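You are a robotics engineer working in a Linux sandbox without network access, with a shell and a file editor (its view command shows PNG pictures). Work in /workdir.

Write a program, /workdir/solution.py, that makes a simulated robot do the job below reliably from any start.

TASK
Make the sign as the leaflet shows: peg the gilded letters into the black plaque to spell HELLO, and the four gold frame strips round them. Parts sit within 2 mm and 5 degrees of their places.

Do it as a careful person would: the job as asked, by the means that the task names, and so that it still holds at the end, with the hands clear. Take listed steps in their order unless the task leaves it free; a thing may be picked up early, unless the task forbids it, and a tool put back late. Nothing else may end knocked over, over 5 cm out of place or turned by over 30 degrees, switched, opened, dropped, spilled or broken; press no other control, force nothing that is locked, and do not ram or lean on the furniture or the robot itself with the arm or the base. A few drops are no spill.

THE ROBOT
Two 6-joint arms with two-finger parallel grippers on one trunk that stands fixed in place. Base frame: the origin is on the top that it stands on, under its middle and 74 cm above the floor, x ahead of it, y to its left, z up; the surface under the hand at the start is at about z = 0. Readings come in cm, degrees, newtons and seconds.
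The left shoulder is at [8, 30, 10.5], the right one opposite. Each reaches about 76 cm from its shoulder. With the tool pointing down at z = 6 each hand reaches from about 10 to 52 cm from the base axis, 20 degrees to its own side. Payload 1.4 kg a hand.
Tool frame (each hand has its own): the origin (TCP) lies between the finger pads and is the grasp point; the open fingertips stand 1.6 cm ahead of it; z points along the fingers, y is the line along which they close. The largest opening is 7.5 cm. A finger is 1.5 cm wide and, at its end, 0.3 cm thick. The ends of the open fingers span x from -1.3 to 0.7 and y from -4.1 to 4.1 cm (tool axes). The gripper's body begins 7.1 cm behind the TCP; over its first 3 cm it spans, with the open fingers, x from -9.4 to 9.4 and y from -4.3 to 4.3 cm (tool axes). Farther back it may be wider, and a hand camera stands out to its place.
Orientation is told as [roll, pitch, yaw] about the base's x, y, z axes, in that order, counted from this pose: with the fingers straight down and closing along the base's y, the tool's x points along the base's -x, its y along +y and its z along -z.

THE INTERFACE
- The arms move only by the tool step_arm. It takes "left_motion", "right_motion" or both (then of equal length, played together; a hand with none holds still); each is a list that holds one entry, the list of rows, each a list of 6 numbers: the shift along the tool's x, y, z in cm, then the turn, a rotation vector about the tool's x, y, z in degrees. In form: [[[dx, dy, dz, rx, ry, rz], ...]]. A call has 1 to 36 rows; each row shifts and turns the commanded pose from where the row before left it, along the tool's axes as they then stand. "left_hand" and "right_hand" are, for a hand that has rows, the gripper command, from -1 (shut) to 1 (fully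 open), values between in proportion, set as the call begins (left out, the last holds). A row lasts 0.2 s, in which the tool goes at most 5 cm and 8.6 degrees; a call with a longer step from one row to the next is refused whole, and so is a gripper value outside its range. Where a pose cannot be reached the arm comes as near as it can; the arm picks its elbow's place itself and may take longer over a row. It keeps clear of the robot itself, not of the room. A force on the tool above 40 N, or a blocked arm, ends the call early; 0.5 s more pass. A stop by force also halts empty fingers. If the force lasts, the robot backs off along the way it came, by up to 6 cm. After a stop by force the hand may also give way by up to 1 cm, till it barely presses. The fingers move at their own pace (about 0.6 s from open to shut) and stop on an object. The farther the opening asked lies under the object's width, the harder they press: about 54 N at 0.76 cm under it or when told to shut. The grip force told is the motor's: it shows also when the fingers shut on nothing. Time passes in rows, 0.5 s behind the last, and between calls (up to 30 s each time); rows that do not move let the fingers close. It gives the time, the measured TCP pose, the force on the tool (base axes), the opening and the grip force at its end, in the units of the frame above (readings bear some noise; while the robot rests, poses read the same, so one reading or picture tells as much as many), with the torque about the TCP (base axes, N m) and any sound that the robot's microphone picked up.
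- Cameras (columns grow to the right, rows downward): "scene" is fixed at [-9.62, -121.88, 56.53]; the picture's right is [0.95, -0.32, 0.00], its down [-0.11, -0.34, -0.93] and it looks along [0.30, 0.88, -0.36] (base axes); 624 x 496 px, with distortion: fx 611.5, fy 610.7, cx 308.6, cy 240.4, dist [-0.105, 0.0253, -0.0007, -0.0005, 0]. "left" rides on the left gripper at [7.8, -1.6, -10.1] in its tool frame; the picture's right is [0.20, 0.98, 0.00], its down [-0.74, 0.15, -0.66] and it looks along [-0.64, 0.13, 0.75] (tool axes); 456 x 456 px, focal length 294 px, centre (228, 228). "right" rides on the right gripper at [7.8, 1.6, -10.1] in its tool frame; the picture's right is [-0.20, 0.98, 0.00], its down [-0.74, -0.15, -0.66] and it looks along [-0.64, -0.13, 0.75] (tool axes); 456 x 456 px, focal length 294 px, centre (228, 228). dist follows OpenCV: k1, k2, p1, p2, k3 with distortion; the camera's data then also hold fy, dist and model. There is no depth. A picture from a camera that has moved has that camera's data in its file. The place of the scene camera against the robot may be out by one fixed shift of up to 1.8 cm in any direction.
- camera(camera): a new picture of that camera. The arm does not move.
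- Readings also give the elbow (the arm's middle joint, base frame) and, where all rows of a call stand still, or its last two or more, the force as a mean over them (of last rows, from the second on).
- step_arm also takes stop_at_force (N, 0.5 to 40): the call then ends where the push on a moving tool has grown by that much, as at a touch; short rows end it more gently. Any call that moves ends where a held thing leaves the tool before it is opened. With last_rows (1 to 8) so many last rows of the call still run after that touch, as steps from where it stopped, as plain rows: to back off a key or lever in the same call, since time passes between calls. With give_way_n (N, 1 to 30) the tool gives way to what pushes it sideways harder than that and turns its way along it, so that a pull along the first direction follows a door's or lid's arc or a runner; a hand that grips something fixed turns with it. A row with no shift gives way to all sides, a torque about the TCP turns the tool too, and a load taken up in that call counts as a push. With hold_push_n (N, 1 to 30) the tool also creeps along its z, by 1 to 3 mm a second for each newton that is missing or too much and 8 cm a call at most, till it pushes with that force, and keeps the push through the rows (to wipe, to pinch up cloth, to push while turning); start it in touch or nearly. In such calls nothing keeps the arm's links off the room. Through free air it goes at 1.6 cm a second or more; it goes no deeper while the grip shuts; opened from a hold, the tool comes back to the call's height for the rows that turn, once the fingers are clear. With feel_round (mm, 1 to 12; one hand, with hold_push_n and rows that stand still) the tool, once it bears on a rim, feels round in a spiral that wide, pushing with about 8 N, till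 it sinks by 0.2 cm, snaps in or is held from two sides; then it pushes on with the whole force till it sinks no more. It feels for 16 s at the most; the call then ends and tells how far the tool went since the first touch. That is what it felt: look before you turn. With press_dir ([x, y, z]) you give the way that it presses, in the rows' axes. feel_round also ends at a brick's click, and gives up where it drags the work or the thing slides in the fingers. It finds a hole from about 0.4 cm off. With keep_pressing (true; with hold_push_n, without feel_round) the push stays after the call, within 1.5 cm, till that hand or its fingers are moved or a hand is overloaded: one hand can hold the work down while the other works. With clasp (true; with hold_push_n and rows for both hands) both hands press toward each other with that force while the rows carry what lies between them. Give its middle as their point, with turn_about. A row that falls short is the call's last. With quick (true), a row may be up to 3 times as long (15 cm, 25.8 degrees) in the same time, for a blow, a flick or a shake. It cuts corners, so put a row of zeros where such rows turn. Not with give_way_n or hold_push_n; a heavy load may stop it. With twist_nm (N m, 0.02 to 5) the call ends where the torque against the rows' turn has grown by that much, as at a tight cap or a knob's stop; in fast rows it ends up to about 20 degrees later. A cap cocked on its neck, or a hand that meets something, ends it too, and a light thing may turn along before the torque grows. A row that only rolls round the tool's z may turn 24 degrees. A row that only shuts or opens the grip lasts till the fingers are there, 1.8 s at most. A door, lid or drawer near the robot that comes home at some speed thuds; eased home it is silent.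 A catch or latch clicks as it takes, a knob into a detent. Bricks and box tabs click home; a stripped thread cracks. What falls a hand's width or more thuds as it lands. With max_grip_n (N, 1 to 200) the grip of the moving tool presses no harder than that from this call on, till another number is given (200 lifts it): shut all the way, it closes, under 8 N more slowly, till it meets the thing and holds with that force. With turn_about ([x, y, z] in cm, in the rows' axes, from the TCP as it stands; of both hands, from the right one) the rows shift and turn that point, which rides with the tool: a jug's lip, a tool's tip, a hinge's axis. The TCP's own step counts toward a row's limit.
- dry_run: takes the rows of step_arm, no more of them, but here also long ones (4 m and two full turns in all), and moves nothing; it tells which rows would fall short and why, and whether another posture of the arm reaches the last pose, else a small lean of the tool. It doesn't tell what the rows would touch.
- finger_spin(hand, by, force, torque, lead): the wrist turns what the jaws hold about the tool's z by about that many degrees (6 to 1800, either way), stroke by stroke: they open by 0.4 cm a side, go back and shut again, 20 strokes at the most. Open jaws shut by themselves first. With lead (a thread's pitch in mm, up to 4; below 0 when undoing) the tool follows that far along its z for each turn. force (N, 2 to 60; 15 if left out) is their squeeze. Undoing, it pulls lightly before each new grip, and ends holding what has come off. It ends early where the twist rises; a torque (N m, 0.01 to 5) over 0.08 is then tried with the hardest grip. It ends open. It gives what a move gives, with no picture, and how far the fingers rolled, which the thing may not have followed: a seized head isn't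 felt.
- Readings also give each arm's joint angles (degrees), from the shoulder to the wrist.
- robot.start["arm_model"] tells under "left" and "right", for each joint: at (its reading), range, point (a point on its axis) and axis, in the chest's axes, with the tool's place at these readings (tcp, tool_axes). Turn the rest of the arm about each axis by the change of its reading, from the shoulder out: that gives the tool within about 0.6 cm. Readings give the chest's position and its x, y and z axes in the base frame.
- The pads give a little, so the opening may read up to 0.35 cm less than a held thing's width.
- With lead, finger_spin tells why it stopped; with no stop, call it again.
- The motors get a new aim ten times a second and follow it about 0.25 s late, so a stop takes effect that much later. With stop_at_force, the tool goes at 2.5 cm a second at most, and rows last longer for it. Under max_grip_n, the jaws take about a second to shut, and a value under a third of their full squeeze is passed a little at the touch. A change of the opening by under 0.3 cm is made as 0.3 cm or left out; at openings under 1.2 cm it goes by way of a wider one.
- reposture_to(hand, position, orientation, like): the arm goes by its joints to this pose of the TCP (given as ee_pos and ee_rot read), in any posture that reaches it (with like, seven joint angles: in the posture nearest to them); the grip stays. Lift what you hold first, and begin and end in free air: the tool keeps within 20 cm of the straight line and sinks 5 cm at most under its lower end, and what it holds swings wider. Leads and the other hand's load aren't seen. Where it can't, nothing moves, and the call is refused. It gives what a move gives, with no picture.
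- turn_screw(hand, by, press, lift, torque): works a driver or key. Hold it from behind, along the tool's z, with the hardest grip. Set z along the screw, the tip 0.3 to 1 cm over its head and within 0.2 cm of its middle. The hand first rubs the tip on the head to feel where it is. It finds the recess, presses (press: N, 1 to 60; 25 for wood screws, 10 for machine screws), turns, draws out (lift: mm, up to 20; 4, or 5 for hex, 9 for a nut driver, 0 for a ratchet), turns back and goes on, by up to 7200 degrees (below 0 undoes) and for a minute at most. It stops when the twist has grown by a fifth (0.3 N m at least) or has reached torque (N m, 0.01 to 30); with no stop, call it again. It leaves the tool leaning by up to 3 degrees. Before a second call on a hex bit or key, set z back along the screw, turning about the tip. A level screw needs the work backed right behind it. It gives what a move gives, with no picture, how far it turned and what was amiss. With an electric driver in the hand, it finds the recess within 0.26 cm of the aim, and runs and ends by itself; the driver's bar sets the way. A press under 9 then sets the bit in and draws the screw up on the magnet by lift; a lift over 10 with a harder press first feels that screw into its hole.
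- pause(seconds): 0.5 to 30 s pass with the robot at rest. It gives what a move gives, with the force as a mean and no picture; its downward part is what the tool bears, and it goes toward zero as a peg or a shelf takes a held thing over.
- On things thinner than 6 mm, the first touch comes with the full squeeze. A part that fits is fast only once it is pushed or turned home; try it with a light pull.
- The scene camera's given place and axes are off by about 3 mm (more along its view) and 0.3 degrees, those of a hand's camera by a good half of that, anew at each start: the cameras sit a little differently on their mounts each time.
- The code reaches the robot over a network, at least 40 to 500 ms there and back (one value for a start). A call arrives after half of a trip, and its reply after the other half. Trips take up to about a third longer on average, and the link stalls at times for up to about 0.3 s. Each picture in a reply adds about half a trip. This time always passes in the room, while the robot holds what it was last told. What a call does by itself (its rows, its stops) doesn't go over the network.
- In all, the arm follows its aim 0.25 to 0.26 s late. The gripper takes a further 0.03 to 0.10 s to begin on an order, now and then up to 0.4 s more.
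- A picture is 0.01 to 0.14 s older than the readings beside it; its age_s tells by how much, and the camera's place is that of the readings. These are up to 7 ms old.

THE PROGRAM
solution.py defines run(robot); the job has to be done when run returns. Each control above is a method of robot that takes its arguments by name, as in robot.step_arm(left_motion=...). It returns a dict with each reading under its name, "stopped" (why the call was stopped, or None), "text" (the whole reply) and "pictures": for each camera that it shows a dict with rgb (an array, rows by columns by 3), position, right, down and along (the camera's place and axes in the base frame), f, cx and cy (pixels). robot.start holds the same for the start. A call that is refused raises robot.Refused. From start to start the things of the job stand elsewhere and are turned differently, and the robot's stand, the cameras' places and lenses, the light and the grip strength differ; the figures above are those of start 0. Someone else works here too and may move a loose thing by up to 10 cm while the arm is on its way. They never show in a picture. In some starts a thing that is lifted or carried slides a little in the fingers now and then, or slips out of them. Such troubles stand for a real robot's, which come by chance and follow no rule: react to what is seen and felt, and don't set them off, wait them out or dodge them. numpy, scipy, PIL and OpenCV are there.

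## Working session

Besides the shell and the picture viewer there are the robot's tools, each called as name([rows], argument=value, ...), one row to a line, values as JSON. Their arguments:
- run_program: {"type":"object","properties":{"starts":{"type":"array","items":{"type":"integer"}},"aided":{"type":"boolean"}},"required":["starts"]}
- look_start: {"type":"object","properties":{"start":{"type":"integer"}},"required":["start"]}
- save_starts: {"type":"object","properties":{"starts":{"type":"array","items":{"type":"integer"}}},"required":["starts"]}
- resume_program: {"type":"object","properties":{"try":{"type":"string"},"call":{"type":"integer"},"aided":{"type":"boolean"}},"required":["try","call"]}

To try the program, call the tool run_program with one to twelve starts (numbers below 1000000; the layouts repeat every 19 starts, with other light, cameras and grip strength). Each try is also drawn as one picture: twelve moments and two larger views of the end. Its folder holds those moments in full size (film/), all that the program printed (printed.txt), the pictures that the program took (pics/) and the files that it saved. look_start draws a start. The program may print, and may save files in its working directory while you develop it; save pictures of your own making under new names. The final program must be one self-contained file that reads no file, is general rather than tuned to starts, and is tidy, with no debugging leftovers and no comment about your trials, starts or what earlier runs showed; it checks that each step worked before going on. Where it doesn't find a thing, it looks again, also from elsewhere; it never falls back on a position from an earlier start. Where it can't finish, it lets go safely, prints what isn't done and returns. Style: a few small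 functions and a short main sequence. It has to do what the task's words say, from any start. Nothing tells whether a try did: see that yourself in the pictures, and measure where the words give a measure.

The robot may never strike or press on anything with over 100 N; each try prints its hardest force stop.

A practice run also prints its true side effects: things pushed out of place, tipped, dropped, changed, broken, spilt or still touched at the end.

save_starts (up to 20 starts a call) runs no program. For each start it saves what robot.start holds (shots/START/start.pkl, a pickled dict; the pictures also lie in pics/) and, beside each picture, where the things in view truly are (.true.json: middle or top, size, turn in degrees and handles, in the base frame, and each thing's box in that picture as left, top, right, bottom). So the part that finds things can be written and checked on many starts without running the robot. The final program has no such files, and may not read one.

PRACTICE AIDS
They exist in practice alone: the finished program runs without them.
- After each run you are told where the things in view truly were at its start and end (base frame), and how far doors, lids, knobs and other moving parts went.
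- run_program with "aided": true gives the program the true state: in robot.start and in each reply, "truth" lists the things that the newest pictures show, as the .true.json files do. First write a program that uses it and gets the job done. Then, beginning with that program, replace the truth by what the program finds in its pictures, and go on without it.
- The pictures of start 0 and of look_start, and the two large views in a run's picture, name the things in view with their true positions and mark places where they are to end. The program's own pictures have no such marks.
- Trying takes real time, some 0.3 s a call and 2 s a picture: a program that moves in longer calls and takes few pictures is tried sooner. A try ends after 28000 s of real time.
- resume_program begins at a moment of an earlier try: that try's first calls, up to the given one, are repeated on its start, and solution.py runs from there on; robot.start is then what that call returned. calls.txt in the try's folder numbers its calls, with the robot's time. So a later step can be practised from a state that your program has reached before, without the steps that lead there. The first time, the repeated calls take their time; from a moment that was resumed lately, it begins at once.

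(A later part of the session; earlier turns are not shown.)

```bash
cd /workdir; cat src/h_survey.py src/i_plan.py
```

```text
# ------------------------------------------------------------------------------------------ survey

TURNS = orientations(20)
# The printed letters along the leaflet's lower row, as strokes: to the left of its middle, and up the sheet.
PRINTS = [((19, 4.6), (19.6, 7)), ((16.7, 6), (15.9, 8.5)), ((2.5, 6.4), (-2.1, 5.4)), ((-5.7, 8.1), (-10.2, 7.2)),
          ((-13.5, 6.9), (-18.5, 6.7))]


def scan(cell, arm, spots):
    """Pictures that between them show these spots of the table."""
    views = []
    park(cell, cell.other(arm))
    while len(spots):
        target = spots[norm(spots - arm.tool()[:3, 3], axis=1).argmax()]
        near = spots[norm(spots - target, axis=1) < 25].mean(0)
        options, sights = map(np.vstack, zip(*(viewpoints(arm, [aim], 31) for aim in (target, near))))
        seen = in_sight(arm.tool(options) @ arm.camera(), spots)
        gain = seen @ np.exp(-norm(spots - target, axis=1) / 30)
        try:
            views.append(look_from(cell, arm, options, np.maximum(angle(sights, -Z) - 25, 0) - 2 * gain))
            spots = spots[~in_sight(views[-1].camera, spots)]
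        except Setback:
            pass
        spots = spots[norm(spots - target, axis=1) > 1]
    return views


def sample(views, colour, points, blur):
    """For each view the colour's strength at the points, and whether the view shows them."""
    for view in views:
        pixels = view.project(points)
        ahead = (points - view.camera[:3, 3]) @ view.camera[:3, 2] > 8
        yield lookup(cv2.GaussianBlur(view.maps[colour], (0, 0), blur), pixels), lookup(view.free, pixels) * ahead


def find_leaflet(cell, views):
    """The pose of the leaflet's foot, from the row of printed letters near it."""
    prints = np.vstack([np.linspace((0, *a), (0, *b), 3) for a, b in PRINTS])
    best = np.array([24.0, 0, 0])
    for step, reach, blur in ((0.8, (9, 14, 4), 6), (0.2, (4, 4, 4), 3)):
        trials = best + grid(*[np.arange(-k, k + 1) for k in reach]) * step * (1, 1, 2.5)
        stands = pose(rot((90 + trials[:, 2:]) * Z), trials[:, [1, 0, 2]] * (1, 1, 0) - PLAQUE_TOP * Z)
        stands = cell.plaque @ stands @ pose(rot(LEAFLET_LEAN * Y))
        strength, shown = np.moveaxis(list(sample(views, "magenta", apply(stands, prints), blur)), 1, 0)
        scores = ((np.minimum(strength, 0.4) * shown).sum(0) / (shown.sum(0) + 0.5)).mean(1)
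        best = trials[scores.argmax()]
    return stands[scores.argmax()] if scores.max() > 0.15 else None


def top_view(cell, views, colour):
    """A map of the table's loose things of that colour, and the place of each of its cells."""
    places = grid(np.arange(0, 60, 0.4), np.arange(-66, 66, 0.4), [2]).reshape(150, -1, 3)
    total = weights = 1e-6
    for view, (strength, shown) in zip(views, sample(views, colour, places, 1)):
        clear = np.ones_like(view.free)
        if cell.leaflet is not None:
            sheet = [grid([0], (y, y + 7), (z, z + 3)) for y in range(-21, 21, 7) for z in range(3, 30, 3)]
            view.paint(clear, apply(cell.leaflet, sheet), 0)
        for part in cell.parts:
            view.paint(clear, part.hulls(), 0, 4)
        pixels = view.project(places)
        weight = shown * lookup(clear * (1 - 0.9 * view.glare), pixels) * unit(view.camera[:3, 3] - places)[..., 2] ** 6
        total, weights = total + strength * weight, weights + weight
    return np.float32(total / (weights + 0.01)), places


def bar(length, width, turn):
    """A filter that averages a map over a bar turned by that angle."""
    reach = np.arange(-int(length / 0.8) - 1, int(length / 0.8) + 2) * 0.4
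    local = grid(reach, reach, [0]) @ rot(turn * Z)
    inside = ramp(-box_distance(local, (-length / 2, -width / 2, -1), (length / 2, width / 2, 1)), -0.2, 0.2)
    return inside.reshape(len(reach), -1) / inside.sum()


def leads(cell, views):
    """Where unknown parts seem to lie: the names they may have, and a rough pose."""
    found = []
    for colour, kinds in (("magenta", [("HELO", 3, 3, 0.15)]), ("gold", [(["long strip"], 28, 0.8, 0.55),
                                                                       (["short strip"], 9.5, 0.8, 0.45)])):
        image, places = top_view(cell, views, colour)
        for names, length, width, least in kinds:
            turns = np.arange(0, 180, 2 if length > 3 else 180)
            filters = [bar(length, width, turn) for turn in turns]
            for _ in range(8):
                matches = np.array([cv2.filter2D(image, -1, kernel) for kernel in filters])
                best = np.unravel_index(matches.argmax(), matches.shape)
                if matches[best] < least:
                    break
                T = pose(rot(turns[best[0]] * Z), places[best[1:]])
                found.append((names, T))
                half = np.array([length, width, 1]) / 2
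                image[box_distance(apply(inv(T), places), -half, half) < (1.2 if length > 3 else 2.2)] = 0
    return found


def strip_guesses(shape, T, views):
    """A strip near a rough pose, on each of its faces and either way round."""
    moves = RANDOM.normal(0, 1, (1000, 6)) * (0.7, 0.6, 0.7, 0, 130 / shape.length, 50 / shape.length)
    best = search(shape, T @ twist(moves) @ shift(-shape.middle), views, 1, (0, 1, 1))[0]
    across = unit(np.cross(Z, best[:3, 0]))
    axis = pose(np.transpose([best[:3, 0], across, np.cross(best[:3, 0], across)]), at(best, shape.middle))
    rolls = pose(rot(np.arange(0, 360, 90)[:, None] * X)) @ shift(-shape.middle)
    return np.vstack([axis @ rolls, axis @ HALF_TURN @ rolls])


def letter_guesses(shape, T, views):
    """The likeliest poses of a letter near a rough place."""
    places = T[:3, 3] + grid(span(-2.5, 2.5, 0.3), span(-2.5, 2.5, 0.3), span(-1.3, 2.5, 0.3))
    votes = sum(np.log(strength + 0.02) * shown for strength, shown in sample(views, shape.colour, places, 16))
    return search(shape, pose(TURNS, places[votes.argmax()]) @ shift(-shape.patches.mean(0)), views, 4, (1, 1, 1))


def recognise(cell, names, T, views):
    """The unlike fits of the named parts near a rough pose, as (score, name, fit), the best first."""
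    found = []
    for name in names:
        shape, fits = SHAPES[name], []
        for start in (strip_guesses if shape.colour == "gold" else letter_guesses)(shape, T, views):
            slack = (1, 0.5, 0.5, 1, 10, 10) if shape.colour == "gold" else (1, 1, 1, 30, 30, 30)
            fit = fit_pose(shape, start, views, frame=start @ shift(shape.middle), slack=slack)
            fit = fit_pose(shape, fit.pose, views, FINE)
            gap = cell.ground_distance(apply(fit.pose, shape.skin)).min()
            fits.append((fit.evidence @ (0.1, 1) - 4 * len(views) * np.clip(abs(gap) - 0.3, 0, 0.5), name, fit))
        fits.sort(key=lambda entry: -entry[0])
        found += [fits[k] for k in unlike(shape, np.array([fit.pose for _, _, fit in fits]), 2)]
    return sorted(found, key=lambda entry: -entry[0])


def look_at(cell, points, earlier, arms=None):
    """A picture of the points from a side that the earlier views were not taken from, across a row of them."""
    middle, row = np.mean(points, 0), unit(points[-1] - points[0])
    seen = [middle - view.camera[:3, 3] for view in earlier if in_sight(view.camera, middle[None])[0]]
    region = (np.array(points)[:, None] + grid([-2, 2], [-2, 2], [-1, 1])).reshape(-1, 3)
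    arms = arms or sorted(cell.arms, key=lambda arm: abs(middle[1] - 30 * arm.side))
    for arm in arms:
        other = cell.other(arm)
        options, sights = map(np.vstack, zip(*(viewpoints(arm, region, distance) for distance in (19, 24, 30))))
        if len(options):
            if not other.load:
                park(cell, other)
            novelty = np.min([np.full(len(sights), 55)] + [angle(sights, way) for way in seen], 0)
            hidden = np.mean([(other.distance(point - sights[:, None] * np.c_[3:21:3]) < 0.5).any(1)
                              for point in points], 0)
            distance = norm((arm.tool(options) @ arm.camera())[:, :3, 3] - middle, axis=1)
            costs = (angle(sights, -Z) - 38) ** 2 / 25 - novelty + 40 * (sights @ row) ** 2 + 100 * hidden + 2 * distance
            with contextlib.suppress(Setback):
                return look_from(cell, arm, options, costs).without(other.hulls())
    raise Setback("there is no place to look from")


def sections(shape):
    """Rows of points on a part, each to be seen in one picture: all of a small part, each end of a long one."""
    reach = max(shape.length / 2 - 3, 0)
    rows = [(-reach - 2, 4 - reach), (reach - 4, reach + 2)] if reach > 5 else [(-reach, reach)]
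    return np.multiply.outer(rows, X)


def inspect(cell, names, T):
    """Looks at a thing from several sides till it is clear what it is and how it lies."""
    rows, views = apply(T, sections(SHAPES[names[0]])), []
    for count in (4 - len(rows), 1, 2):
        for points in np.repeat(rows, count, 0):
            views.append(cell.view_of(look_at(cell, points, views)))
        (score, name, fit), *others = recognise(cell, names, T, views)
        log('inspect', name, untwist(fit.pose), round(score), [(n[:2], round(s)) for s, n, _ in others[:2]], fit.clarity.round(2), round(fit.showing, 2))  # DEV
        if fit.showing < 0.3:
            return None
        lead = 0.7 if "strip" in name else 2
        if sure(fit, 0.07) and all(rival < score - lead * len(views) for rival, _, _ in others):
            break
    for k, view in enumerate(views): snap(f'inspect{k}', view, SHAPES[name], fit.pose, rows[k * len(rows) // 4 % len(rows)].mean(0))  # DEV
    return Part(name, fit.pose) if sure(fit) else None


def survey(cell, middle=(30, 0), reach=100):
    """Finds and measures afresh the loose parts within that reach of a point of the table."""
    cell.parts = [part for part in cell.parts if part.seat is not None or norm(part.pose[:2, 3] - middle) > reach]
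    spots, views = grid(span(10, 56, 4), span(-56, 56, 4), [2]), []
    spots = spots[norm(spots[:, :2] - middle, axis=1) < reach]
    for arm in cell.arms[::-1]:
        mine = (spots[:, 1] * arm.side >= 0) & (norm(spots[:, :2] - (6, 30 * arm.side), axis=1) > 8)
        views += scan(cell, arm, spots[mine]) if mine.any() else []
    if cell.leaflet is None and reach >= 100:
        cell.leaflet = find_leaflet(cell, views)
    for names, T in leads(cell, views):
        with contextlib.suppress(Setback):
            part = set(names) & set(cell.missing()) and inspect(cell, names, T)
            if part and all(other.distance(apply(part.pose, part.shape.patches)).min() > -0.4 for other in cell.parts):
                cell.parts.append(part)


# ---------------------------------------------------------------------------------------- planning

# A way for an arm to hold a part: the tool's pose in the part's frame, the width pinched, and a cost.
Hold = collections.namedtuple("Hold", "arm tool width cost")
PAD = grid([-0.4, 0, 0.4], [0], np.arange(-0.4, 1.5, 0.2))
GRIP_ROOM, RELEASE_ROOM, STANDOFF = 1.4, 0.6, 4.5
HANDOVER_COST = 12
MEETINGS = pose(orientations(15), grid([22, 32], [-9, 0, 9], [15, 22, 30])[:, None]).reshape(-1, 4, 4)


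@functools.cache
def all_holds(arm, shape):
    """Every hold in which both pads bear well on the part and nothing else touches it."""
    holds = []
    for (k, (x, y, axis, width)), way, turn, depth in itertools.product(
            enumerate(shape.pinches), (1, -1), range(0, 360, 15), (0.15, 0.42, 1.0)):
        along = rot(turn * axis) @ (X if axis[2] else -Z)
        tool = pose(np.transpose([np.cross(way * axis, along), way * axis, along]),
                    (x, y, THICK / 2) + (depth - 1.5) * along)
        bearing = min((shape.distance(apply(tool, PAD + side * (width / 2 - 0.1) * Y)) < 0).sum() for side in (1, -1))
        skin = apply(inv(tool), shape.skin)
        if bearing >= 11 and body_distance(skin, arm.side).min() > 1 and finger_distance(skin, width + 0.3).min() > 0.1:
            holds.append(Hold(arm, tool, width, 30 / min(bearing, 20) + (k >= shape.firm) + 0.1 * k))
    return holds


def reach_cost(cell, hold, T, part, room, overrun):
    """The cost of having the hand at a part with this pose, among the things on the table; it may be infinite.

    On the way in and out the joints may overrun their limits by so much, which is made good by leaning.
    """
    arm, tool = hold.arm, T @ hold.tool
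    lean = angle(tool[:3, 2], -Z)
    if lean > 60:
        return np.inf
    tools = np.array([tool, tool @ shift(-STANDOFF * Z), over(tool, LIFT)])
    q = solve_joints(arm.side, inv(twist(arm.errors[:6])) @ tools) - arm.errors[6:12]
    margin = (joint_margin(q) + (0, overrun + 3, overrun)).min()
    spare = cell.finger_room(arm, tool, hold.width + room, part) if margin > 0 else -np.inf
    gap = cell.air_gap(arm, within_limits(q, 2), True, -3, hold.width + room).min() if spare > -0.15 else -np.inf
    if gap < -0.5:
        return np.inf
    tight = 0.15 / max(spare, 0.1) + 60 * max(0.1 - spare, 0) + 8 * max(1.2 - gap, 0)
    return (lean / 25) ** 2 + 15 / (margin + 0.5) + tight + cell.whim()


def seat_cost(cell, hold, part, seat):
    """The cost of pegging the part in with this hold, and the better of the ways round that it fits its seat."""
    tool, pegs = hold.tool, part.shape.pegs
    askew = norm((tool[:3, 3] + tool[:3, 2] - pegs.mean(0))[:2])
    if angle(tool[:3, 2], -Z) > 40 or abs(tool[2, 1]) > 0.3 or askew > 2.8:
        return np.inf, seat
    askew += 20 * max(askew - 2.1, 0)
    return min(((askew + reach_cost(cell, hold, cell.plaque @ seat @ twin, part, RELEASE_ROOM, 0), seat @ twin)
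                for twin in part.shape.twins), key=lambda option: option[0])


def priced(holds, price):
    """The holds that have a finite price, with it added to their cost, the cheapest first."""
    holds = [hold._replace(cost=hold.cost + price(hold)) for hold in holds]
    return sorted((hold for hold in holds if np.isfinite(hold.cost)), key=lambda hold: hold.cost)


def hands_gap(first, second):
    """The clearance between two hands on one part, with their fingers shut or open."""
    if angle(first.tool[:3, 2], second.tool[:3, 2]) < 55:
        return 0
    gaps = []
    for a, b in ((first, second), (second, first)):
        points = np.vstack([hand_points(b.arm.side, b.width + room) for room in (0, GRIP_ROOM)])
        points = apply(inv(a.tool) @ b.tool, points)
        gaps += [body_distance(points, a.arm.side).min() / 4]
        gaps += [finger_distance(points, a.width + room).min() for room in (0, GRIP_ROOM)]
    return min(gaps)


@functools.cache
def meeting_tools(arm):
    """The tool poses in which the arm can offer a part, and its joint margins there."""
    margins = joint_margin(solve_joints(arm.side, MEETINGS) - arm.errors[6:12])
    return MEETINGS[margins > 8], margins[margins > 8]


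def meeting(cell, part, giving, taking):
    """The cost and the part's pose for passing it from one hold to another; the cost may be infinite."""
    tools, margins = meeting_tools(giving.arm)
    poses = tools @ inv(giving.tool)
    for hold, back in ((taking, 0), (taking, STANDOFF), (giving, STANDOFF)):
        q = solve_joints(hold.arm.side, poses @ hold.tool @ shift(-back * Z)) - hold.arm.errors[6:12]
        margins = np.minimum(margins, joint_margin(q))
        poses, margins = poses[margins > 8], margins[margins > 8]
    costs = 30 / margins + poses[:, 2, 3] / 10 + cell.whim(len(poses)) / 4
    for k in np.argsort(costs)[:12]:
        pair = copy.copy(cell)
        pair.arms = [copy.copy(arm) for arm in cell.arms]
        for arm, hold in zip(pair.arms, (giving, taking)[::giving.arm.side]):
            arm.load, arm.width = None, hold.width + GRIP_ROOM
            arm.joints = arm.joints_for(poses[k] @ hold.tool @ shift(-STANDOFF * Z))
        skin = apply(poses[k], part.shape.skin)
        if (min(cell.tall_distance(skin).min(), skin[:, 2].min() - HEADROOM) > 2
                and all(pair.air_gap(arm, arm.joints[None])[0] > 2 for arm in pair.arms)):
            return costs[k], poses[k]
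    return np.inf, None


def handovers(cell, part, holds, wanted):
    """Ways to pass the part from one of the holds to a wanted one, as (cost, giving, taking, the part's pose)."""
    pairs = sorted(((a, b) for a in holds for b in wanted if a.arm is not b.arm), key=lambda p: p[0].cost + p[1].cost)
    roomy = ((a, b, gap) for a, b in pairs[:4000] if (gap := hands_gap(a, b)) > 0.4)
    for giving, taking, gap in itertools.islice(roomy, 40):
        cost, T = meeting(cell, part, giving, taking)
        if T is not None:
            yield giving.cost + taking.cost + cost + 1 / gap + HANDOVER_COST - 4, giving, taking, T


def plan(cell, part, seat, holds):
    """The best start from one of these holds: (cost, hold, the hold to pass the part to or None, where to meet)."""
    def onward(hold):
        partners = (goal for goal in wanted if goal.arm is not hold.arm and hands_gap(hold, goal) > 0.5)
        return next((goal.cost + HANDOVER_COST for goal in partners), np.inf)

    ways = [(hold.cost, hold, None, None) for hold in priced(holds, lambda h: seat_cost(cell, h, part, seat)[0])]
    if holds and all(way[0] > holds[0].cost + 5 + HANDOVER_COST for way in ways):
        every = [hold for arm in cell.arms for hold in all_holds(arm, part.shape)]
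        wanted = priced(every, lambda hold: seat_cost(cell, hold, part, seat)[0])
        ways += handovers(cell, part, holds, wanted)
        if all(way[0] > holds[0].cost + 10 + 2 * HANDOVER_COST for way in ways):
            ways += handovers(cell, part, holds, priced(every, onward))
    return min(ways, key=lambda way: way[0], default=(np.inf, None, None, None))


def plan_pick(cell, part, seat):
    every = [hold for arm in cell.arms for hold in all_holds(arm, part.shape)]
    return plan(cell, part, seat, priced(every, lambda hold: reach_cost(cell, hold, part.pose, part, GRIP_ROOM, 10)))
```

```bash
cd /workdir; cat src/j_handle.py src/k_main.py; cat dev/build.sh; cat dev/hook.py 2>/dev/null; ls dev
```

```text
# ---------------------------------------------------------------------------------------- handling


def go_to(cell, arm, tool):
    """Brings the tool over the parts and down to a pose near them."""
    park(cell, cell.other(arm))
    travel(cell, arm, overhead(arm, tool))
    arm.sweep([arm.joints_for(tool)])


def let_go(arm, width):
    arm.load = None
    arm.open_to(width)
    withdraw(arm, -STANDOFF * arm.tool()[:3, 2])


def sight_part(cell, arm, part, T):
    """The pose of a part that is expected near T, by a picture from where the hand is."""
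    view, giver = cell.view_of(arm.look(), part), cell.other(arm)
    view = giver.masked(view, part) if giver.load else view
    slack = (0.2, 0.2, 0.2, 0.3, 0.3, 0.3) if giver.load else (0.15, 0.15, 0.02, 0.2, 0.2, 1.5)
    if part.shape.colour != "gold":
        slack = (0.15, 0.15, 0.1, 1, 1, 1.5)
    fit = fit_pose(part.shape, T, [view], slack=slack)
    log('sight', untwist(shift(-T[:3, 3]) @ fit.pose @ pose(T[:3, :3].T)), fit.clarity.round(2), round(fit.showing, 2)); snap('sight', view, part.shape, fit.pose)  # DEV
    if not sure(fit):
        raise Setback(f"the {part.name} is not where it was")
    return fit.pose


def grasp(cell, hold, part):
    """Closes in on the part by sight and grips it."""
    arm, T = hold.arm, part.pose
    try:
        for back in (STANDOFF, 2.3):
            arm.glide(arm.attainable(T @ hold.tool @ shift(-back * Z)))
            T = sight_part(cell, arm, part, T)
        if arm.glide(T @ hold.tool, 0.7, stop_at_force=18):
            raise Setback("the fingers met something")
        arm.settle(T @ hold.tool, tolerance=0.15)
        arm.open_to(0)
        log('gripped', hold.width, arm.width, arm.squeeze, untwist(inv(T @ hold.tool) @ arm.tool()), arm.force)  # DEV
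        if abs(arm.width + 0.1 - hold.width) > 0.4:
            raise Setback(f"the fingers missed the {part.name}")
    except Setback:
        let_go(arm, hold.width + GRIP_ROOM)
        raise
    arm.load, part.in_hand, part.width = part, inv(hold.tool), arm.width
    part.pose = arm.tool() @ part.in_hand


def check_hold(cell, arm, views=None):
    """Measures how the part sits in the fingers, where it may have slid."""
    part, frame = arm.load, arm.tool() @ shift(Z)
    if arm.width < part.width - 0.6:
        arm.load = None
        raise Setback(f"the {part.name} slipped out of the fingers")
    views = views or [cell.view_of(arm.look(), part)]
    edge_on = part.shape.colour == "gold" and len(views) == 1
    slack = (0.1, 0.05, 0.02, 0.1, 0.3, 1) if edge_on else (0.3, 0.05, 0.15, 0.3, 2, 1)
    starts = part.pose @ shift(np.outer([0, -0.9, 0.9] if len(views) > 1 else [0], X))
    fits = [fit_pose(part.shape, T, views, (4, 3) + FINE, frame, slack, 0.2) for T in starts]
    if not sure(fits[0], 0.1 * (not edge_on)):
        moves = RANDOM.normal(0, 1, (2000, 6)) * (0.2 if edge_on else 0.7, 0, 0.3, 0, 70 / part.shape.length, 0)
        poses = frame @ twist(moves) @ inv(frame) @ part.pose
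        scores = rough_scores(part.shape, poses, views, [view.votes(part.shape.colour) for view in views])
        fits += [fit_pose(part.shape, T, views, WIDE, frame, slack, 0.2) for T in poses[np.argsort(-scores)[:6]]]
    fit = max(fits, key=lambda fit: fit.clarity + fit.showing + 0.02 * (fit is fits[0]))
    log('  in hand', untwist(inv(frame) @ fit.pose @ inv(part.pose) @ frame), fit.clarity.round(2), round(fit.showing, 2)); [snap(f'hand{k}', v, part.shape, fit.pose) for k, v in enumerate(views)]  # DEV
    if not sure(fit):
        put_down(cell, arm)
        raise Setback(f"it is not clear how the {part.name} sits in the fingers")
    part.pose, part.in_hand = fit.pose, inv(arm.tool()) @ fit.pose


def pick(cell, hold, part):
    arm = hold.arm
    arm.open_to(hold.width + GRIP_ROOM)
    go_to(cell, arm, arm.attainable(part.pose @ hold.tool @ shift(-STANDOFF * Z)))
    grasp(cell, hold, part)
    part.seat = None
    withdraw(arm, LIFT * Z)
    check_hold(cell, arm)


def hand_over(cell, giving, taking, T):
    giver, taker, part = giving.arm, taking.arm, giving.arm.load
    park(cell, taker)
    travel(cell, giver, giver.joints_for(T @ giving.tool))
    check_hold(cell, giver)
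    if hands_gap(giving._replace(tool=inv(part.in_hand)), taking) < 0.25:
        return
    taker.open_to(taking.width + GRIP_ROOM)
    travel(cell, taker, taker.joints_for(part.pose @ taking.tool @ shift(-STANDOFF * Z)))
    grasp(cell, taking, part)
    let_go(giver, giving.width + GRIP_ROOM)
    park(cell, giver)
    check_hold(cell, taker)


def put_down(cell, arm):
    """Lays what the hand holds on a free spot of the table."""
    part = arm.load
    tools = pose(rot(np.arange(0, 360, 30)[:, None] * Z) @ FINGERS_DOWN,
                 grid(span(14, 50, 4), arm.side * span(0, 48, 4), [0])[:, None]).reshape(-1, 4, 4)
    load = np.vstack([apply(part.in_hand, part.shape.skin), finger_points(OPEN)])
    tools[:, 2, 3] = load[:, 2].max() + 1.5
    q = solve_joints(arm.side, tools)
    for tool in tools[np.argsort(np.abs(q - arm.joints).max(1) + 1000 * (joint_margin(q) < 12))]:
        points = apply(tool, load)
        if (cell.ground_distance(points * (1, 1, 0) + Z).min() > 0.99 and cell.tall_distance(points).min() > 4
                and all(other.distance(points).min() > 2.5 for other in cell.parts if other is not part)
                and cell.air_gap(arm, arm.joints_for(tool[None]), alone=True, headroom=-3)[0] > 2):
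            go_to(cell, arm, tool)
            arm.glide(over(tool, -1.6), 0.3, stop_at_force=8)
            return let_go(arm, part.width + GRIP_ROOM)
    raise Setback("there is no free spot on the table")


# ----------------------------------------------------------------------------------------- pegging

HOVER = PEG_LENGTH + 0.3


def anchor(cell, view, part, guess, reach=0.7):
    """The plaque's pose as this view has it, by its edges, its holes and the other parts in it."""
    shape = sign_shape([other for other in cell.parts if other is not part])
    view, guess = view.without(part.hulls() if part else [], 4), level(guess)
    frame = shift(view.on_level(view.centre - (0, 100), PLAQUE_TOP))
    guess = best_shift(shape, guess, view, grid(*[span(-reach, reach, 0.07)] * 2, [0]))
    fit = fit_pose(shape, guess, [view], FINE, frame, (0.2, 0.2, 0.06, 0.2, 0.2, 0.5))
    log('  sign', untwist(inv(frame) @ fit.pose @ inv(cell.plaque) @ frame), fit.clarity.round(2), fit.evidence.round()); snap('sign', view, shape, fit.pose, frame[:3, 3] if part is None else at(part.pose, 0 * Z))  # DEV
    if fit.clarity < 0.3:
        raise Setback("the plaque is not where it was")
    return fit.pose


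def anchored(cell, view, part=None):
    """The view, with its camera placed so that the plaque shows where it is known to be."""
    view.camera = cell.plaque @ inv(anchor(cell, view, part, cell.plaque)) @ view.camera
    return view


def peg_misses(part, seat):
    """How far each peg of a part is from where that pose has it, along the pose's axes."""
    return apply(inv(seat) @ part.pose, part.shape.pegs) - part.shape.pegs


def post_helper(cell, arm, seat):
    """Has the other arm watch a strip's seat from the side; returns its camera's pose in the plaque's frame."""
    part = arm.load
    rows = apply(cell.plaque @ over(seat, 1), sections(part.shape))
    with contextlib.suppress(Setback):
        view = look_at(cell, min(rows, key=lambda row: row[0, 1] * arm.side), [], [cell.other(arm)])
        return inv(anchor(cell, view, part, cell.plaque, 0.3)) @ view.camera


def sight_work(cell, arm, plaque, helper):
    """Measures the held part over the plaque, from the side too if the other arm helps; returns the plaque's pose."""
    part, views = arm.load, [arm.look()]
    plaque = anchor(cell, views[0], part, plaque)
    if helper is not None:
        views.append(cell.other(arm).look())
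        views[1].camera = plaque @ helper
        views[1] = arm.masked(views[1], part)
    check_hold(cell, arm, [cell.view_of(view, part) for view in views])
    return plaque


def line_up(cell, arm, seat, plaque, helper):
    """Steers the part by sight to just over its holes; returns the plaque's pose as the arm has it."""
    part, aim = arm.load, plaque
    outward = 0.35 * (part.name == "short strip") * (plaque @ seat)[:3, 1]
    for tolerance in (0.08, 0.1, 0.12, 0.15):
        arm.ease_down(aim @ over(seat, HOVER) @ inv(part.in_hand), outward)
        plaque = sight_work(cell, arm, aim, helper)
        aim, misses = between(aim, plaque, 2)[0], peg_misses(part, plaque @ over(seat, HOVER))
        log('line up', misses.ravel(), arm.force)  # DEV
        if norm(misses * (1, 1, 0.3), axis=1).max() < tolerance:
            break
    return plaque


def sink(cell, arm, seat, plaque, helper):
    """Lowers the pegs into their holes, feeling round where they miss; returns whether they are in."""
    part = arm.load
    arm.glide(over(arm.tool(), -0.2 - peg_misses(part, plaque @ seat)[:, 2].mean()), 0.3, stop_at_force=10)
    for attempt in range(4):
        if helper is not None:
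            plaque = sight_work(cell, arm, plaque, helper)
        log('  at', peg_misses(part, plaque @ seat).ravel(), arm.force)  # DEV
        if peg_misses(part, plaque @ seat)[:, 2].max() < 0.35:
            return True
        if attempt < 3:
            arm.play([arm.command], hold_push_n=8, feel_round=4, press_dir=(-arm.tool()[2, :3]).tolist())
    return False


def peg_in(cell, arm, seat):
    """Pegs the held part into its seat, pushes it home and lets go. The other arm watches a strip from the side."""
    part = arm.load
    go_to(cell, arm, cell.plaque @ over(seat, 2 * HOVER) @ inv(part.in_hand))
    helper = post_helper(cell, arm, seat) if part.shape.colour == "gold" else None
    plaque = sight_work(cell, arm, cell.plaque, helper)
    for _ in range(3):
        plaque = line_up(cell, arm, seat, plaque, helper)
        if sink(cell, arm, seat, plaque, helper):
            park(cell, cell.other(arm))
            arm.glide(over(arm.tool(), -0.8), 0.2, stop_at_force=15)
            log('  pushed', peg_misses(part, plaque @ seat).ravel(), arm.force)  # DEV
            arm.play([arm.joints])
            part.pose = cell.plaque @ seat
            return let_go(arm, part.width + 0.1 + RELEASE_ROOM)
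    park(cell, cell.other(arm))
    withdraw(arm, LIFT * Z)
    raise Setback(f"the pegs of the {part.name} do not find their holes")


def is_home(cell, part, seat, views):
    """Whether the views show the part flat on the plaque with its pegs in their holes.

    Pegs that are in their holes cannot be off sideways, so one fit is held to that and one is left free.
    """
    seat, views = cell.plaque @ seat, [cell.view_of(view, part) for view in views]
    pegged, *rivals = (fit_pose(part.shape, seat @ shift(rise * Z), views, (3,) + FINE, seat, slack, 0.1)
                       for rise, slack in ((0, (0.01, 0.01, 0.1, 0.05, 1, 0.05)), (0.4, (0.01, 0.01, 0.1, 0.05, 1, 0.05)),
                                           (PEG_LENGTH, (0.2, 0.2, 0.1, 2, 2, 2))))
    for fit in (pegged, *rivals): log('seated', part.name, (apply(inv(seat) @ fit.pose, part.shape.pegs) - part.shape.pegs).ravel(), fit.clarity.round(2), round(fit.showing, 2))  # DEV
    [snap(f'seated{k}', v, part.shape, pegged.pose) for k, v in enumerate(views)]  # DEV
    raised = [fit for fit in (pegged, *rivals) if apply(inv(seat) @ fit.pose, part.shape.pegs)[:, 2].max() > 0.22 - PEG_LENGTH]
    return sure(pegged, 0.1) and all(fit.clarity < pegged.clarity for fit in raised)


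def check_seated(cell, part, seat, views, arms):
    """Adds views from the side to those of a part that has been pegged in, and gives it its seat if it is home."""
    part.seat = None
    for row in apply(cell.plaque @ seat, sections(part.shape)):
        views = views + [anchored(cell, look_at(cell, row, views, arms), part)]
    if not is_home(cell, part, seat, views):
        raise Setback(f"the {part.name} is not home")
    part.seat = seat
# --------------------------------------------------------------------------------------------- job

PATIENCE = 3


def loose(cell, name):
    return [part for part in cell.parts if part.name == name and part.seat is None]


def open_seats(cell):
    taken = [part.seat[:3, 3] for part in cell.parts if part.seat is not None]
    return [(name, seat) for name, seat in SEATS if all(norm(seat[:3, 3] - place) > 1 for place in taken)]


def holder(cell):
    return next((arm for arm in cell.arms if arm.load), None)


def fetch(cell, name, seat):
    """Picks up the loose part of that name that is best to use, leaving its twin a way to the other seat."""
    parts, ways = loose(cell, name), []
    later = [other for kind, other in open_seats(cell)[1:] if kind == name]
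    for part in parts:
        cost, hold, _, _ = plan_pick(cell, part, seat)
        cost += sum(min(plan_pick(cell, twin, other)[0], 100) for twin in parts if twin is not part for other in later)
        in_the_way = PLAQUE.distance(apply(inv(cell.plaque), apply(part.pose, part.shape.skin)) * (1, 1, 0)).min() <= 0
        ways += [(cost - 200 * in_the_way, hold, part)] if hold else []
    if not ways:
        cell.in_work = None
        raise Setback(f"no {name} is in sight and in reach")
    cost, hold, cell.in_work = min(ways, key=lambda way: way[0])
    log('chosen', name, hold.arm.name, round(cost, 1), untwist(hold.tool), hold.width, 'part', untwist(cell.in_work.pose))  # DEV
    pick(cell, hold, cell.in_work)


def install(cell, name, seat):
    """Takes a part of that name to the seat, from hand to hand if need be, pegs it in and checks it."""
    if holder(cell) is None:
        fetch(cell, name, seat)
    for _ in range(5):
        arm, part = holder(cell), cell.in_work
        _, hold, taking, T = plan(cell, part, seat, [Hold(arm, inv(part.in_hand), part.width + 0.1, 0)])
        if hold is None:
            break
        if taking is None:
            seat = seat_cost(cell, hold, part, seat)[1]
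            checkpoint(cell, 'peg')  # DEV
            peg_in(cell, arm, seat)
            return check_seated(cell, part, seat, [anchored(cell, arm.look(), part)], [arm, cell.other(arm)])
        log('handover', taking.arm.name, untwist(taking.tool), taking.width, untwist(T), hands_gap(hold, taking))  # DEV
        checkpoint(cell, 'hand')  # DEV
        hand_over(cell, hold, taking, T)
    put_down(cell, holder(cell))
    raise Setback(f"there is no way to the seat with this hold on the {name}")


def check_sign(cell):
    """Looks over the finished sign, and more closely at any part that may have come out again."""
    views = []
    for x in (-10, 10, 0):
        views.append(anchored(cell, look_at(cell, apply(cell.plaque, grid([x - 5, x + 5], [-4, 4], [0])), views)))
    for part in cell.parts:
        if part.seat is not None and not is_home(cell, part, part.seat, views):
            cell.in_work = part
            check_seated(cell, part, part.seat, views[-1:], None)


def recover(cell):
    """After a setback: gets the hands clear and, unless one still holds the part, looks for it."""
    for arm in sorted(cell.arms, key=lambda arm: -arm.tool()[2, 3]):
        arm.play([arm.command])
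        if arm.load and arm.width < arm.load.width - 0.6:
            arm.load = None
        if arm.load:
            rise(arm)
        else:
            park(cell, arm)
    if holder(cell) is None and cell.board is not None:
        if cell.in_work:
            survey(cell, cell.in_work.pose[:2, 3], 14)
        if not cell.in_work or cell.in_work.name in cell.missing():
            survey(cell)


def make_sign(cell):
    """Does whatever is left to do."""
    if cell.board is None:
        calibrate(cell)
        checkpoint(cell, 'calibrated')  # DEV
    if not cell.parts:
        survey(cell)
    while open_seats(cell):
        checkpoint(cell, open_seats(cell)[0][0])  # DEV
        install(cell, *open_seats(cell)[0])
    checkpoint(cell, 'done')  # DEV
    check_sign(cell)


def stand_clear(cell):
    for arm in cell.arms:
        with contextlib.suppress(Setback):
            if arm.load:
                put_down(cell, arm)
        with contextlib.suppress(Setback):
            park(cell, arm)


def run(robot):
    cell = Cell(robot)
    while cell.patience_used() < PATIENCE and cell.setbacks.total() < 3 * PATIENCE:
        try:
            if cell.setbacks:
                recover(cell)
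            make_sign(cell)
            break
        except Setback as setback:
            log('SETBACK', setback); print(_T[1], end=' ')  # DEV
            print("Setback:", setback)
            cell.setbacks[len(SEATS) - len(open_seats(cell))] += 1
    stand_clear(cell)
    left = [name for name, _ in open_seats(cell)]
    print("Not pegged in: " + ", ".join(left) if left else "The sign is made.")
#!/bin/bash
# [R="dir call"] dev/build.sh [experiment.py] : src/* + experiment + recorder -> solution.py  (R = resume from a checkpoint)
cd /workdir; cat src/*.py "$@" dev/hook.py > solution.py
if [ -n "$R" ]; then set -- $R; echo "RESUME = ('$1', $2)" >> solution.py; fi
python -m py_compile solution.py && wc -l solution.py


# ---- development only
import pickle, time, traceback, os, glob
np.set_printoptions(precision=2, suppress=True, linewidth=190)
_LOG = open('log.txt', 'w')
_T = [0.0, 0]
RESUME = None
def log(*a): print(f'[{_T[1]} {_T[0]:.0f}]', *a, file=_LOG, flush=True)
def snap(tag, view, shape, T, centre=None):
    os.makedirs('snap', exist_ok=True)
    half = 80 if shape.length < 8 else 150
    c = np.clip(view.project(at(T, shape.middle) if centre is None else centre).round().astype(int), half, 455 - half); k = 200 / half
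    im = np.clip((view.rgb / 255.) ** .7 * 280, 0, 255).astype(np.uint8)[c[1] - half:c[1] + half, c[0] - half:c[0] + half]
    im = cv2.resize(im, (400, 400), interpolation=cv2.INTER_CUBIC)
    for p in visible_edges(shape, T, view)[1]:
        cv2.circle(im, tuple((((p - c + half + .5) * k - .5) * 4).round().astype(int)), 3, (0, 255, 0), -1, cv2.LINE_AA, 2)
    cv2.putText(im, f'{_T[1]} {tag}', (4, 16), 0, .55, (255, 255, 0), 1, cv2.LINE_AA)
    cv2.imwrite(f'snap/{_T[1]:04d}_{tag}.jpg', im[..., ::-1])
def checkpoint(cell, tag):
    log('== checkpoint', tag)
    arms = [{k: v for k, v in a.__dict__.items() if k not in ('robot', 'load')} | {'load': cell.parts.index(a.load) if a.load else None} for a in cell.arms]
    parts = [{k: v for k, v in p.__dict__.items() if k != 'shape'} for p in cell.parts]
    rest = {k: v for k, v in cell.__dict__.items() if k not in ('arms', 'parts', 'in_work')}
    pickle.dump((arms, parts, rest), open(f'cp_{_T[1]}.pkl', 'wb'))
def restore(robot, file):
    arms, parts, rest = pickle.load(open(file, 'rb'))
    cell = Cell.__new__(Cell); cell.__dict__.update(rest); cell.setbacks = collections.Counter(); cell.parts, cell.arms = [], []
    for p in parts:
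        cell.parts.append(Part(p['name'], p['pose'])); cell.parts[-1].__dict__.update(p)
    for a in arms:
        arm = Arm.__new__(Arm); arm.__dict__.update(a); arm.robot = robot; arm.load = None if a['load'] is None else cell.parts[a['load']]; cell.arms.append(arm)
    cell.in_work = next((a.load for a in cell.arms if a.load), None)
    return cell
def resumed(robot):
    if RESUME and robot.start["t"] > 1:
        _T[1] = RESUME[1]
        return restore(robot, f'/workdir/runs/{RESUME[0]}/cp_{RESUME[1]}.pkl')
class Recorder:
    def __init__(s, robot):
        s.robot, s.start, s.Refused = robot, robot.start, robot.Refused
        s.file = open('rec.pkl', 'wb'); s.put('start', {}, robot.start); s.last = robot.start
    def put(s, name, kw, reply):
        reply = dict(reply)
        reply['pictures'] = {c: dict(p, rgb=cv2.imencode('.png', p['rgb'])[1]) for c, p in (reply.get('pictures') or {}).items()}
        pickle.dump((name, kw, reply), s.file); s.file.flush()
    def __getattr__(s, name):
        def call(**kw):
            try: reply = getattr(s.robot, name)(**kw)
            except s.Refused as e:
                s.put(name, kw, {'refused': str(e)}); log('REFUSED', name, e); raise
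            s.put(name, kw, reply); _T[0] = reply.get('t', _T[0]); _T[1] += 1; s.last = reply
            if reply.get('stopped'): log('  stopped:', reply['stopped'])
            if 'feel_round' in kw: log('  felt:', [l for l in reply['text'].split('\n') if 'first touch' in l or 'feel' in l][:2])
            return reply
        return call
_run = run
def run(robot):
    t = time.process_time()
    robot = Recorder(robot); cell = resumed(robot)
    if cell: Cell.__init__ = lambda self, robot: self.__dict__.update(cell.__dict__)
    try: _run(robot)
    except Exception:
        log(traceback.format_exc()); print(traceback.format_exc()[-700:])
    log('cpu', round(time.process_time() - t))
build.sh
e1.py
e2.py
e3.py
ed.py
ex.py
fake.py
hook.py
kin.py
lay.py
lib.py
mont.py
p1.py
p2.py
p3.py
p4.py
p5.py
p6.py
p7.py
p8.py
plansim.py
res3.py
sn.py
t1.py
t10.py
t11.py
t12.py
t13.py
t14.py
t15.py
t16.py
t17.py
t18.py
t19.py
t2.py
t20.py
t21.py
t22.py
t23.py
t24.py
t25.py
t26.py
t27.py
t28.py
t29.py
t3.py
t30.py
t31.py
t32.py
t33.py
t4.py
t40.py
t41.py
t42.py
t43.py
t44.py
t45.py
t46.py
t47.py
t5.py
t6.py
t7.py
t8.py
t9.py
x1.py
x2.py
x3.py
x4.py
```

```bash
cd /workdir; dev/build.sh
```

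```text
1835 solution.py
```

run_program(starts=[2,4,6,7])

```text
start 2: the program ran to its end; ended at 965 s after 556 calls; force stops 0; side effects: none; picture: runs/019_start2/film.png
truly, at the start (base frame, cm): gilded letter middle [24.7, -35.7, 2.2], turned -160.0 degrees; gilded letter middle [46.7, 33.0, 1.1], turned -89.0 degrees; gilded letter middle [19.4, 19.1, 1.1], turned -177.0 degrees; gilded letter middle [53.8, 24.4, 1.1], turned 11.0 degrees; gilded letter middle [20.4, 3.6, 1.1], turned 171.0 degrees; long frame strip middle [40.7, -5.0, 2.4], turned -90.0 degrees; long frame strip middle [45.5, -5.0, 2.4], turned 90.0 degrees; short frame strip middle [40.1, -29.1, 1.7], turned -92.0 degrees; short frame strip middle [39.3, -39.0, 2.2], turned 155.0 degrees; black sign plaque middle [30.1, -5.0, 1.8], turned -90.0 degrees; sign leaflet middle [62.6, -9.8, 13.3], turned -91.0 degrees; sign project board middle [35.7, -5.0, 1.1], turned -90.0 degrees; thread spool middle [65.7, 62.0, 2.2], turned 90.0 degrees
truly, at the end (base frame, cm): gilded letter middle [30.2, 4.5, 2.7], turned -90.0 degrees; gilded letter middle [30.2, -0.3, 2.7], turned -90.0 degrees; gilded letter middle [30.1, -5.0, 2.7], turned -90.0 degrees; gilded letter middle [30.1, -9.8, 2.7], turned -90.0 degrees; gilded letter middle [30.1, -14.7, 2.7], turned -90.0 degrees; long frame strip middle [25.1, -5.0, 2.7], turned -90.0 degrees; long frame strip middle [35.1, -5.1, 2.7], turned 90.0 degrees; short frame strip middle [30.1, -19.4, 2.7], turned -1.0 degrees; short frame strip middle [30.2, 9.4, 2.7], turned 180.0 degrees
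The sign is made.

start 4: the program ran to its end; ended at 1179 s after 518 calls; force stops 0; side effects: sign long1 is still touched; picture: runs/019_start4/film.png
truly, at the start (base frame, cm): gilded letter middle [27.9, -27.9, 2.2], turned 122.0 degrees; gilded letter middle [48.0, 38.3, 1.7], turned -128.0 degrees; gilded letter middle [23.4, 40.3, 1.7], turned 38.0 degrees; gilded letter middle [38.4, 45.6, 1.8], turned -67.0 degrees; gilded letter middle [24.7, 28.7, 2.3], turned 79.0 degrees; long frame strip middle [40.7, 5.0, 2.4], turned -90.0 degrees; long frame strip middle [45.5, 5.0, 2.4], turned 90.0 degrees; short frame strip middle [33.2, -19.5, 2.4], turned 37.0 degrees; short frame strip middle [38.1, -27.3, 2.2], turned -160.0 degrees; black sign plaque middle [30.1, 5.0, 1.8], turned -90.0 degrees; sign leaflet middle [62.0, 1.4, 13.3], turned -89.0 degrees; sign project board middle [35.7, 5.0, 1.1], turned -90.0 degrees; masking tape middle [64.7, -62.0, 1.3], turned 110.0 degrees
truly, at the end (base frame, cm): gilded letter middle [30.2, 14.6, 2.7], turned -90.0 degrees; gilded letter middle [30.1, 9.7, 2.7], turned -90.0 degrees; gilded letter middle [30.1, 4.9, 2.7], turned -90.0 degrees; gilded letter middle [30.2, 0.1, 2.7], turned -90.0 degrees; gilded letter middle [30.2, -4.7, 2.7], turned -90.0 degrees; long frame strip middle [40.7, 5.0, 2.4], turned -90.0 degrees; long frame strip middle [16.3, -46.3, 14.4], turned -60.0 degrees; short frame strip middle [33.2, -19.5, 2.4], turned 37.0 degrees; short frame strip middle [38.1, -27.3, 2.2], turned -160.0 degrees
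415 Setback: the pegs of the long strip do not find their holes
498 Setback: the pegs of the long strip do not find their holes
517 Setback: there is no free spot on the table
Not pegged in: long strip, long strip, short strip, short strip

start 6: the program ran to its end; ended at 954 s after 480 calls; force stops 0; side effects: sign long1 is still touched; picture: runs/019_start6/film.png
truly, at the start (base frame, cm): gilded letter middle [35.4, -43.8, 2.2], turned 17.0 degrees; gilded letter middle [48.4, 10.4, 1.7], turned 49.0 degrees; gilded letter middle [28.1, 24.1, 1.8], turned 17.0 degrees; gilded letter middle [43.8, 23.2, 1.8], turned 85.0 degrees; gilded letter middle [19.4, 8.7, 1.1], turned -55.0 degrees; long frame strip middle [39.8, -16.6, 2.4], turned 95.0 degrees; long frame strip middle [45.5, -15.0, 2.4], turned 90.0 degrees; short frame strip middle [48.6, -39.7, 1.7], turned 11.0 degrees; short frame strip middle [17.5, -38.1, 1.1], turned -130.0 degrees; black sign plaque middle [30.1, -15.0, 1.8], turned -90.0 degrees; front cover middle [33.1, -40.0, -25.1], turned -90.0 degrees; sign project board middle [35.7, -15.0, 1.1], turned -90.0 degrees
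truly, at the end (base frame, cm): gilded letter middle [30.2, -10.3, 2.7], turned -90.0 degrees; gilded letter middle [30.1, -19.9, 2.7], turned -89.0 degrees; gilded letter middle [30.1, -15.0, 2.7], turned -90.0 degrees; gilded letter middle [30.2, -24.7, 2.7], turned -91.0 degrees; long frame strip middle [39.8, -16.6, 2.4], turned 95.0 degrees; long frame strip middle [20.7, 51.2, 14.8], turned -147.0 degrees; short frame strip middle [48.6, -39.7, 1.7], turned 11.0 degrees; short frame strip middle [17.5, -38.1, 1.1], turned -130.0 degrees; black sign plaque middle [30.2, -15.1, 1.8], turned -90.0 degrees
445 Setback: the pegs of the long strip do not find their holes
458 Setback: the long strip is not where it was
479 Setback: there is no free spot on the table
Not pegged in: long strip, long strip, short strip, short strip

start 7: the program ran to its end; ended at 1172 s after 624 calls; force stops 0; side effects: none; picture: runs/019_start7/film.png
truly, at the start (base frame, cm): gilded letter middle [41.8, -38.3, 2.2], turned 94.0 degrees; gilded letter middle [51.3, 30.3, 1.8], turned 16.0 degrees; gilded letter middle [19.1, 9.3, 1.1], turned -156.0 degrees; gilded letter middle [36.8, 33.9, 1.1], turned 72.0 degrees; gilded letter middle [26.2, 35.4, 1.1], turned 19.0 degrees; long frame strip middle [40.7, -5.0, 2.4], turned -90.0 degrees; long frame strip middle [45.5, -5.0, 2.4], turned 90.0 degrees; short frame strip middle [46.5, -28.3, 2.3], turned -177.0 degrees; short frame strip middle [24.0, -36.0, 1.7], turned 156.0 degrees; black sign plaque middle [30.1, -5.0, 1.8], turned -90.0 degrees; sign project board middle [35.7, -5.0, 1.1], turned -90.0 degrees; sign leaflet middle [62.4, -4.6, 13.3], turned -89.0 degrees; thread spool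 middle [65.7, 62.0, 2.2], turned 90.0 degrees
truly, at the end (base frame, cm): gilded letter middle [30.2, -0.2, 2.7], turned -89.0 degrees; gilded letter middle [30.2, -5.1, 2.7], turned -90.0 degrees; gilded letter middle [30.1, -9.8, 2.7], turned -91.0 degrees; gilded letter middle [30.1, -14.6, 2.7], turned 90.0 degrees; long frame strip middle [25.1, -5.1, 2.7], turned -90.0 degrees; long frame strip middle [35.1, -5.1, 2.7], turned 90.0 degrees; short frame strip middle [30.1, 9.3, 2.7], turned -180.0 degrees; short frame strip middle [41.0, -49.2, 0.6], turned 88.0 degrees
168 Setback: no H is in sight and in reach
590 Setback: the short strip is not where it was
602 Setback: the short strip is not where it was
616 Setback: the short strip is not where it was
Not pegged in: short strip
```

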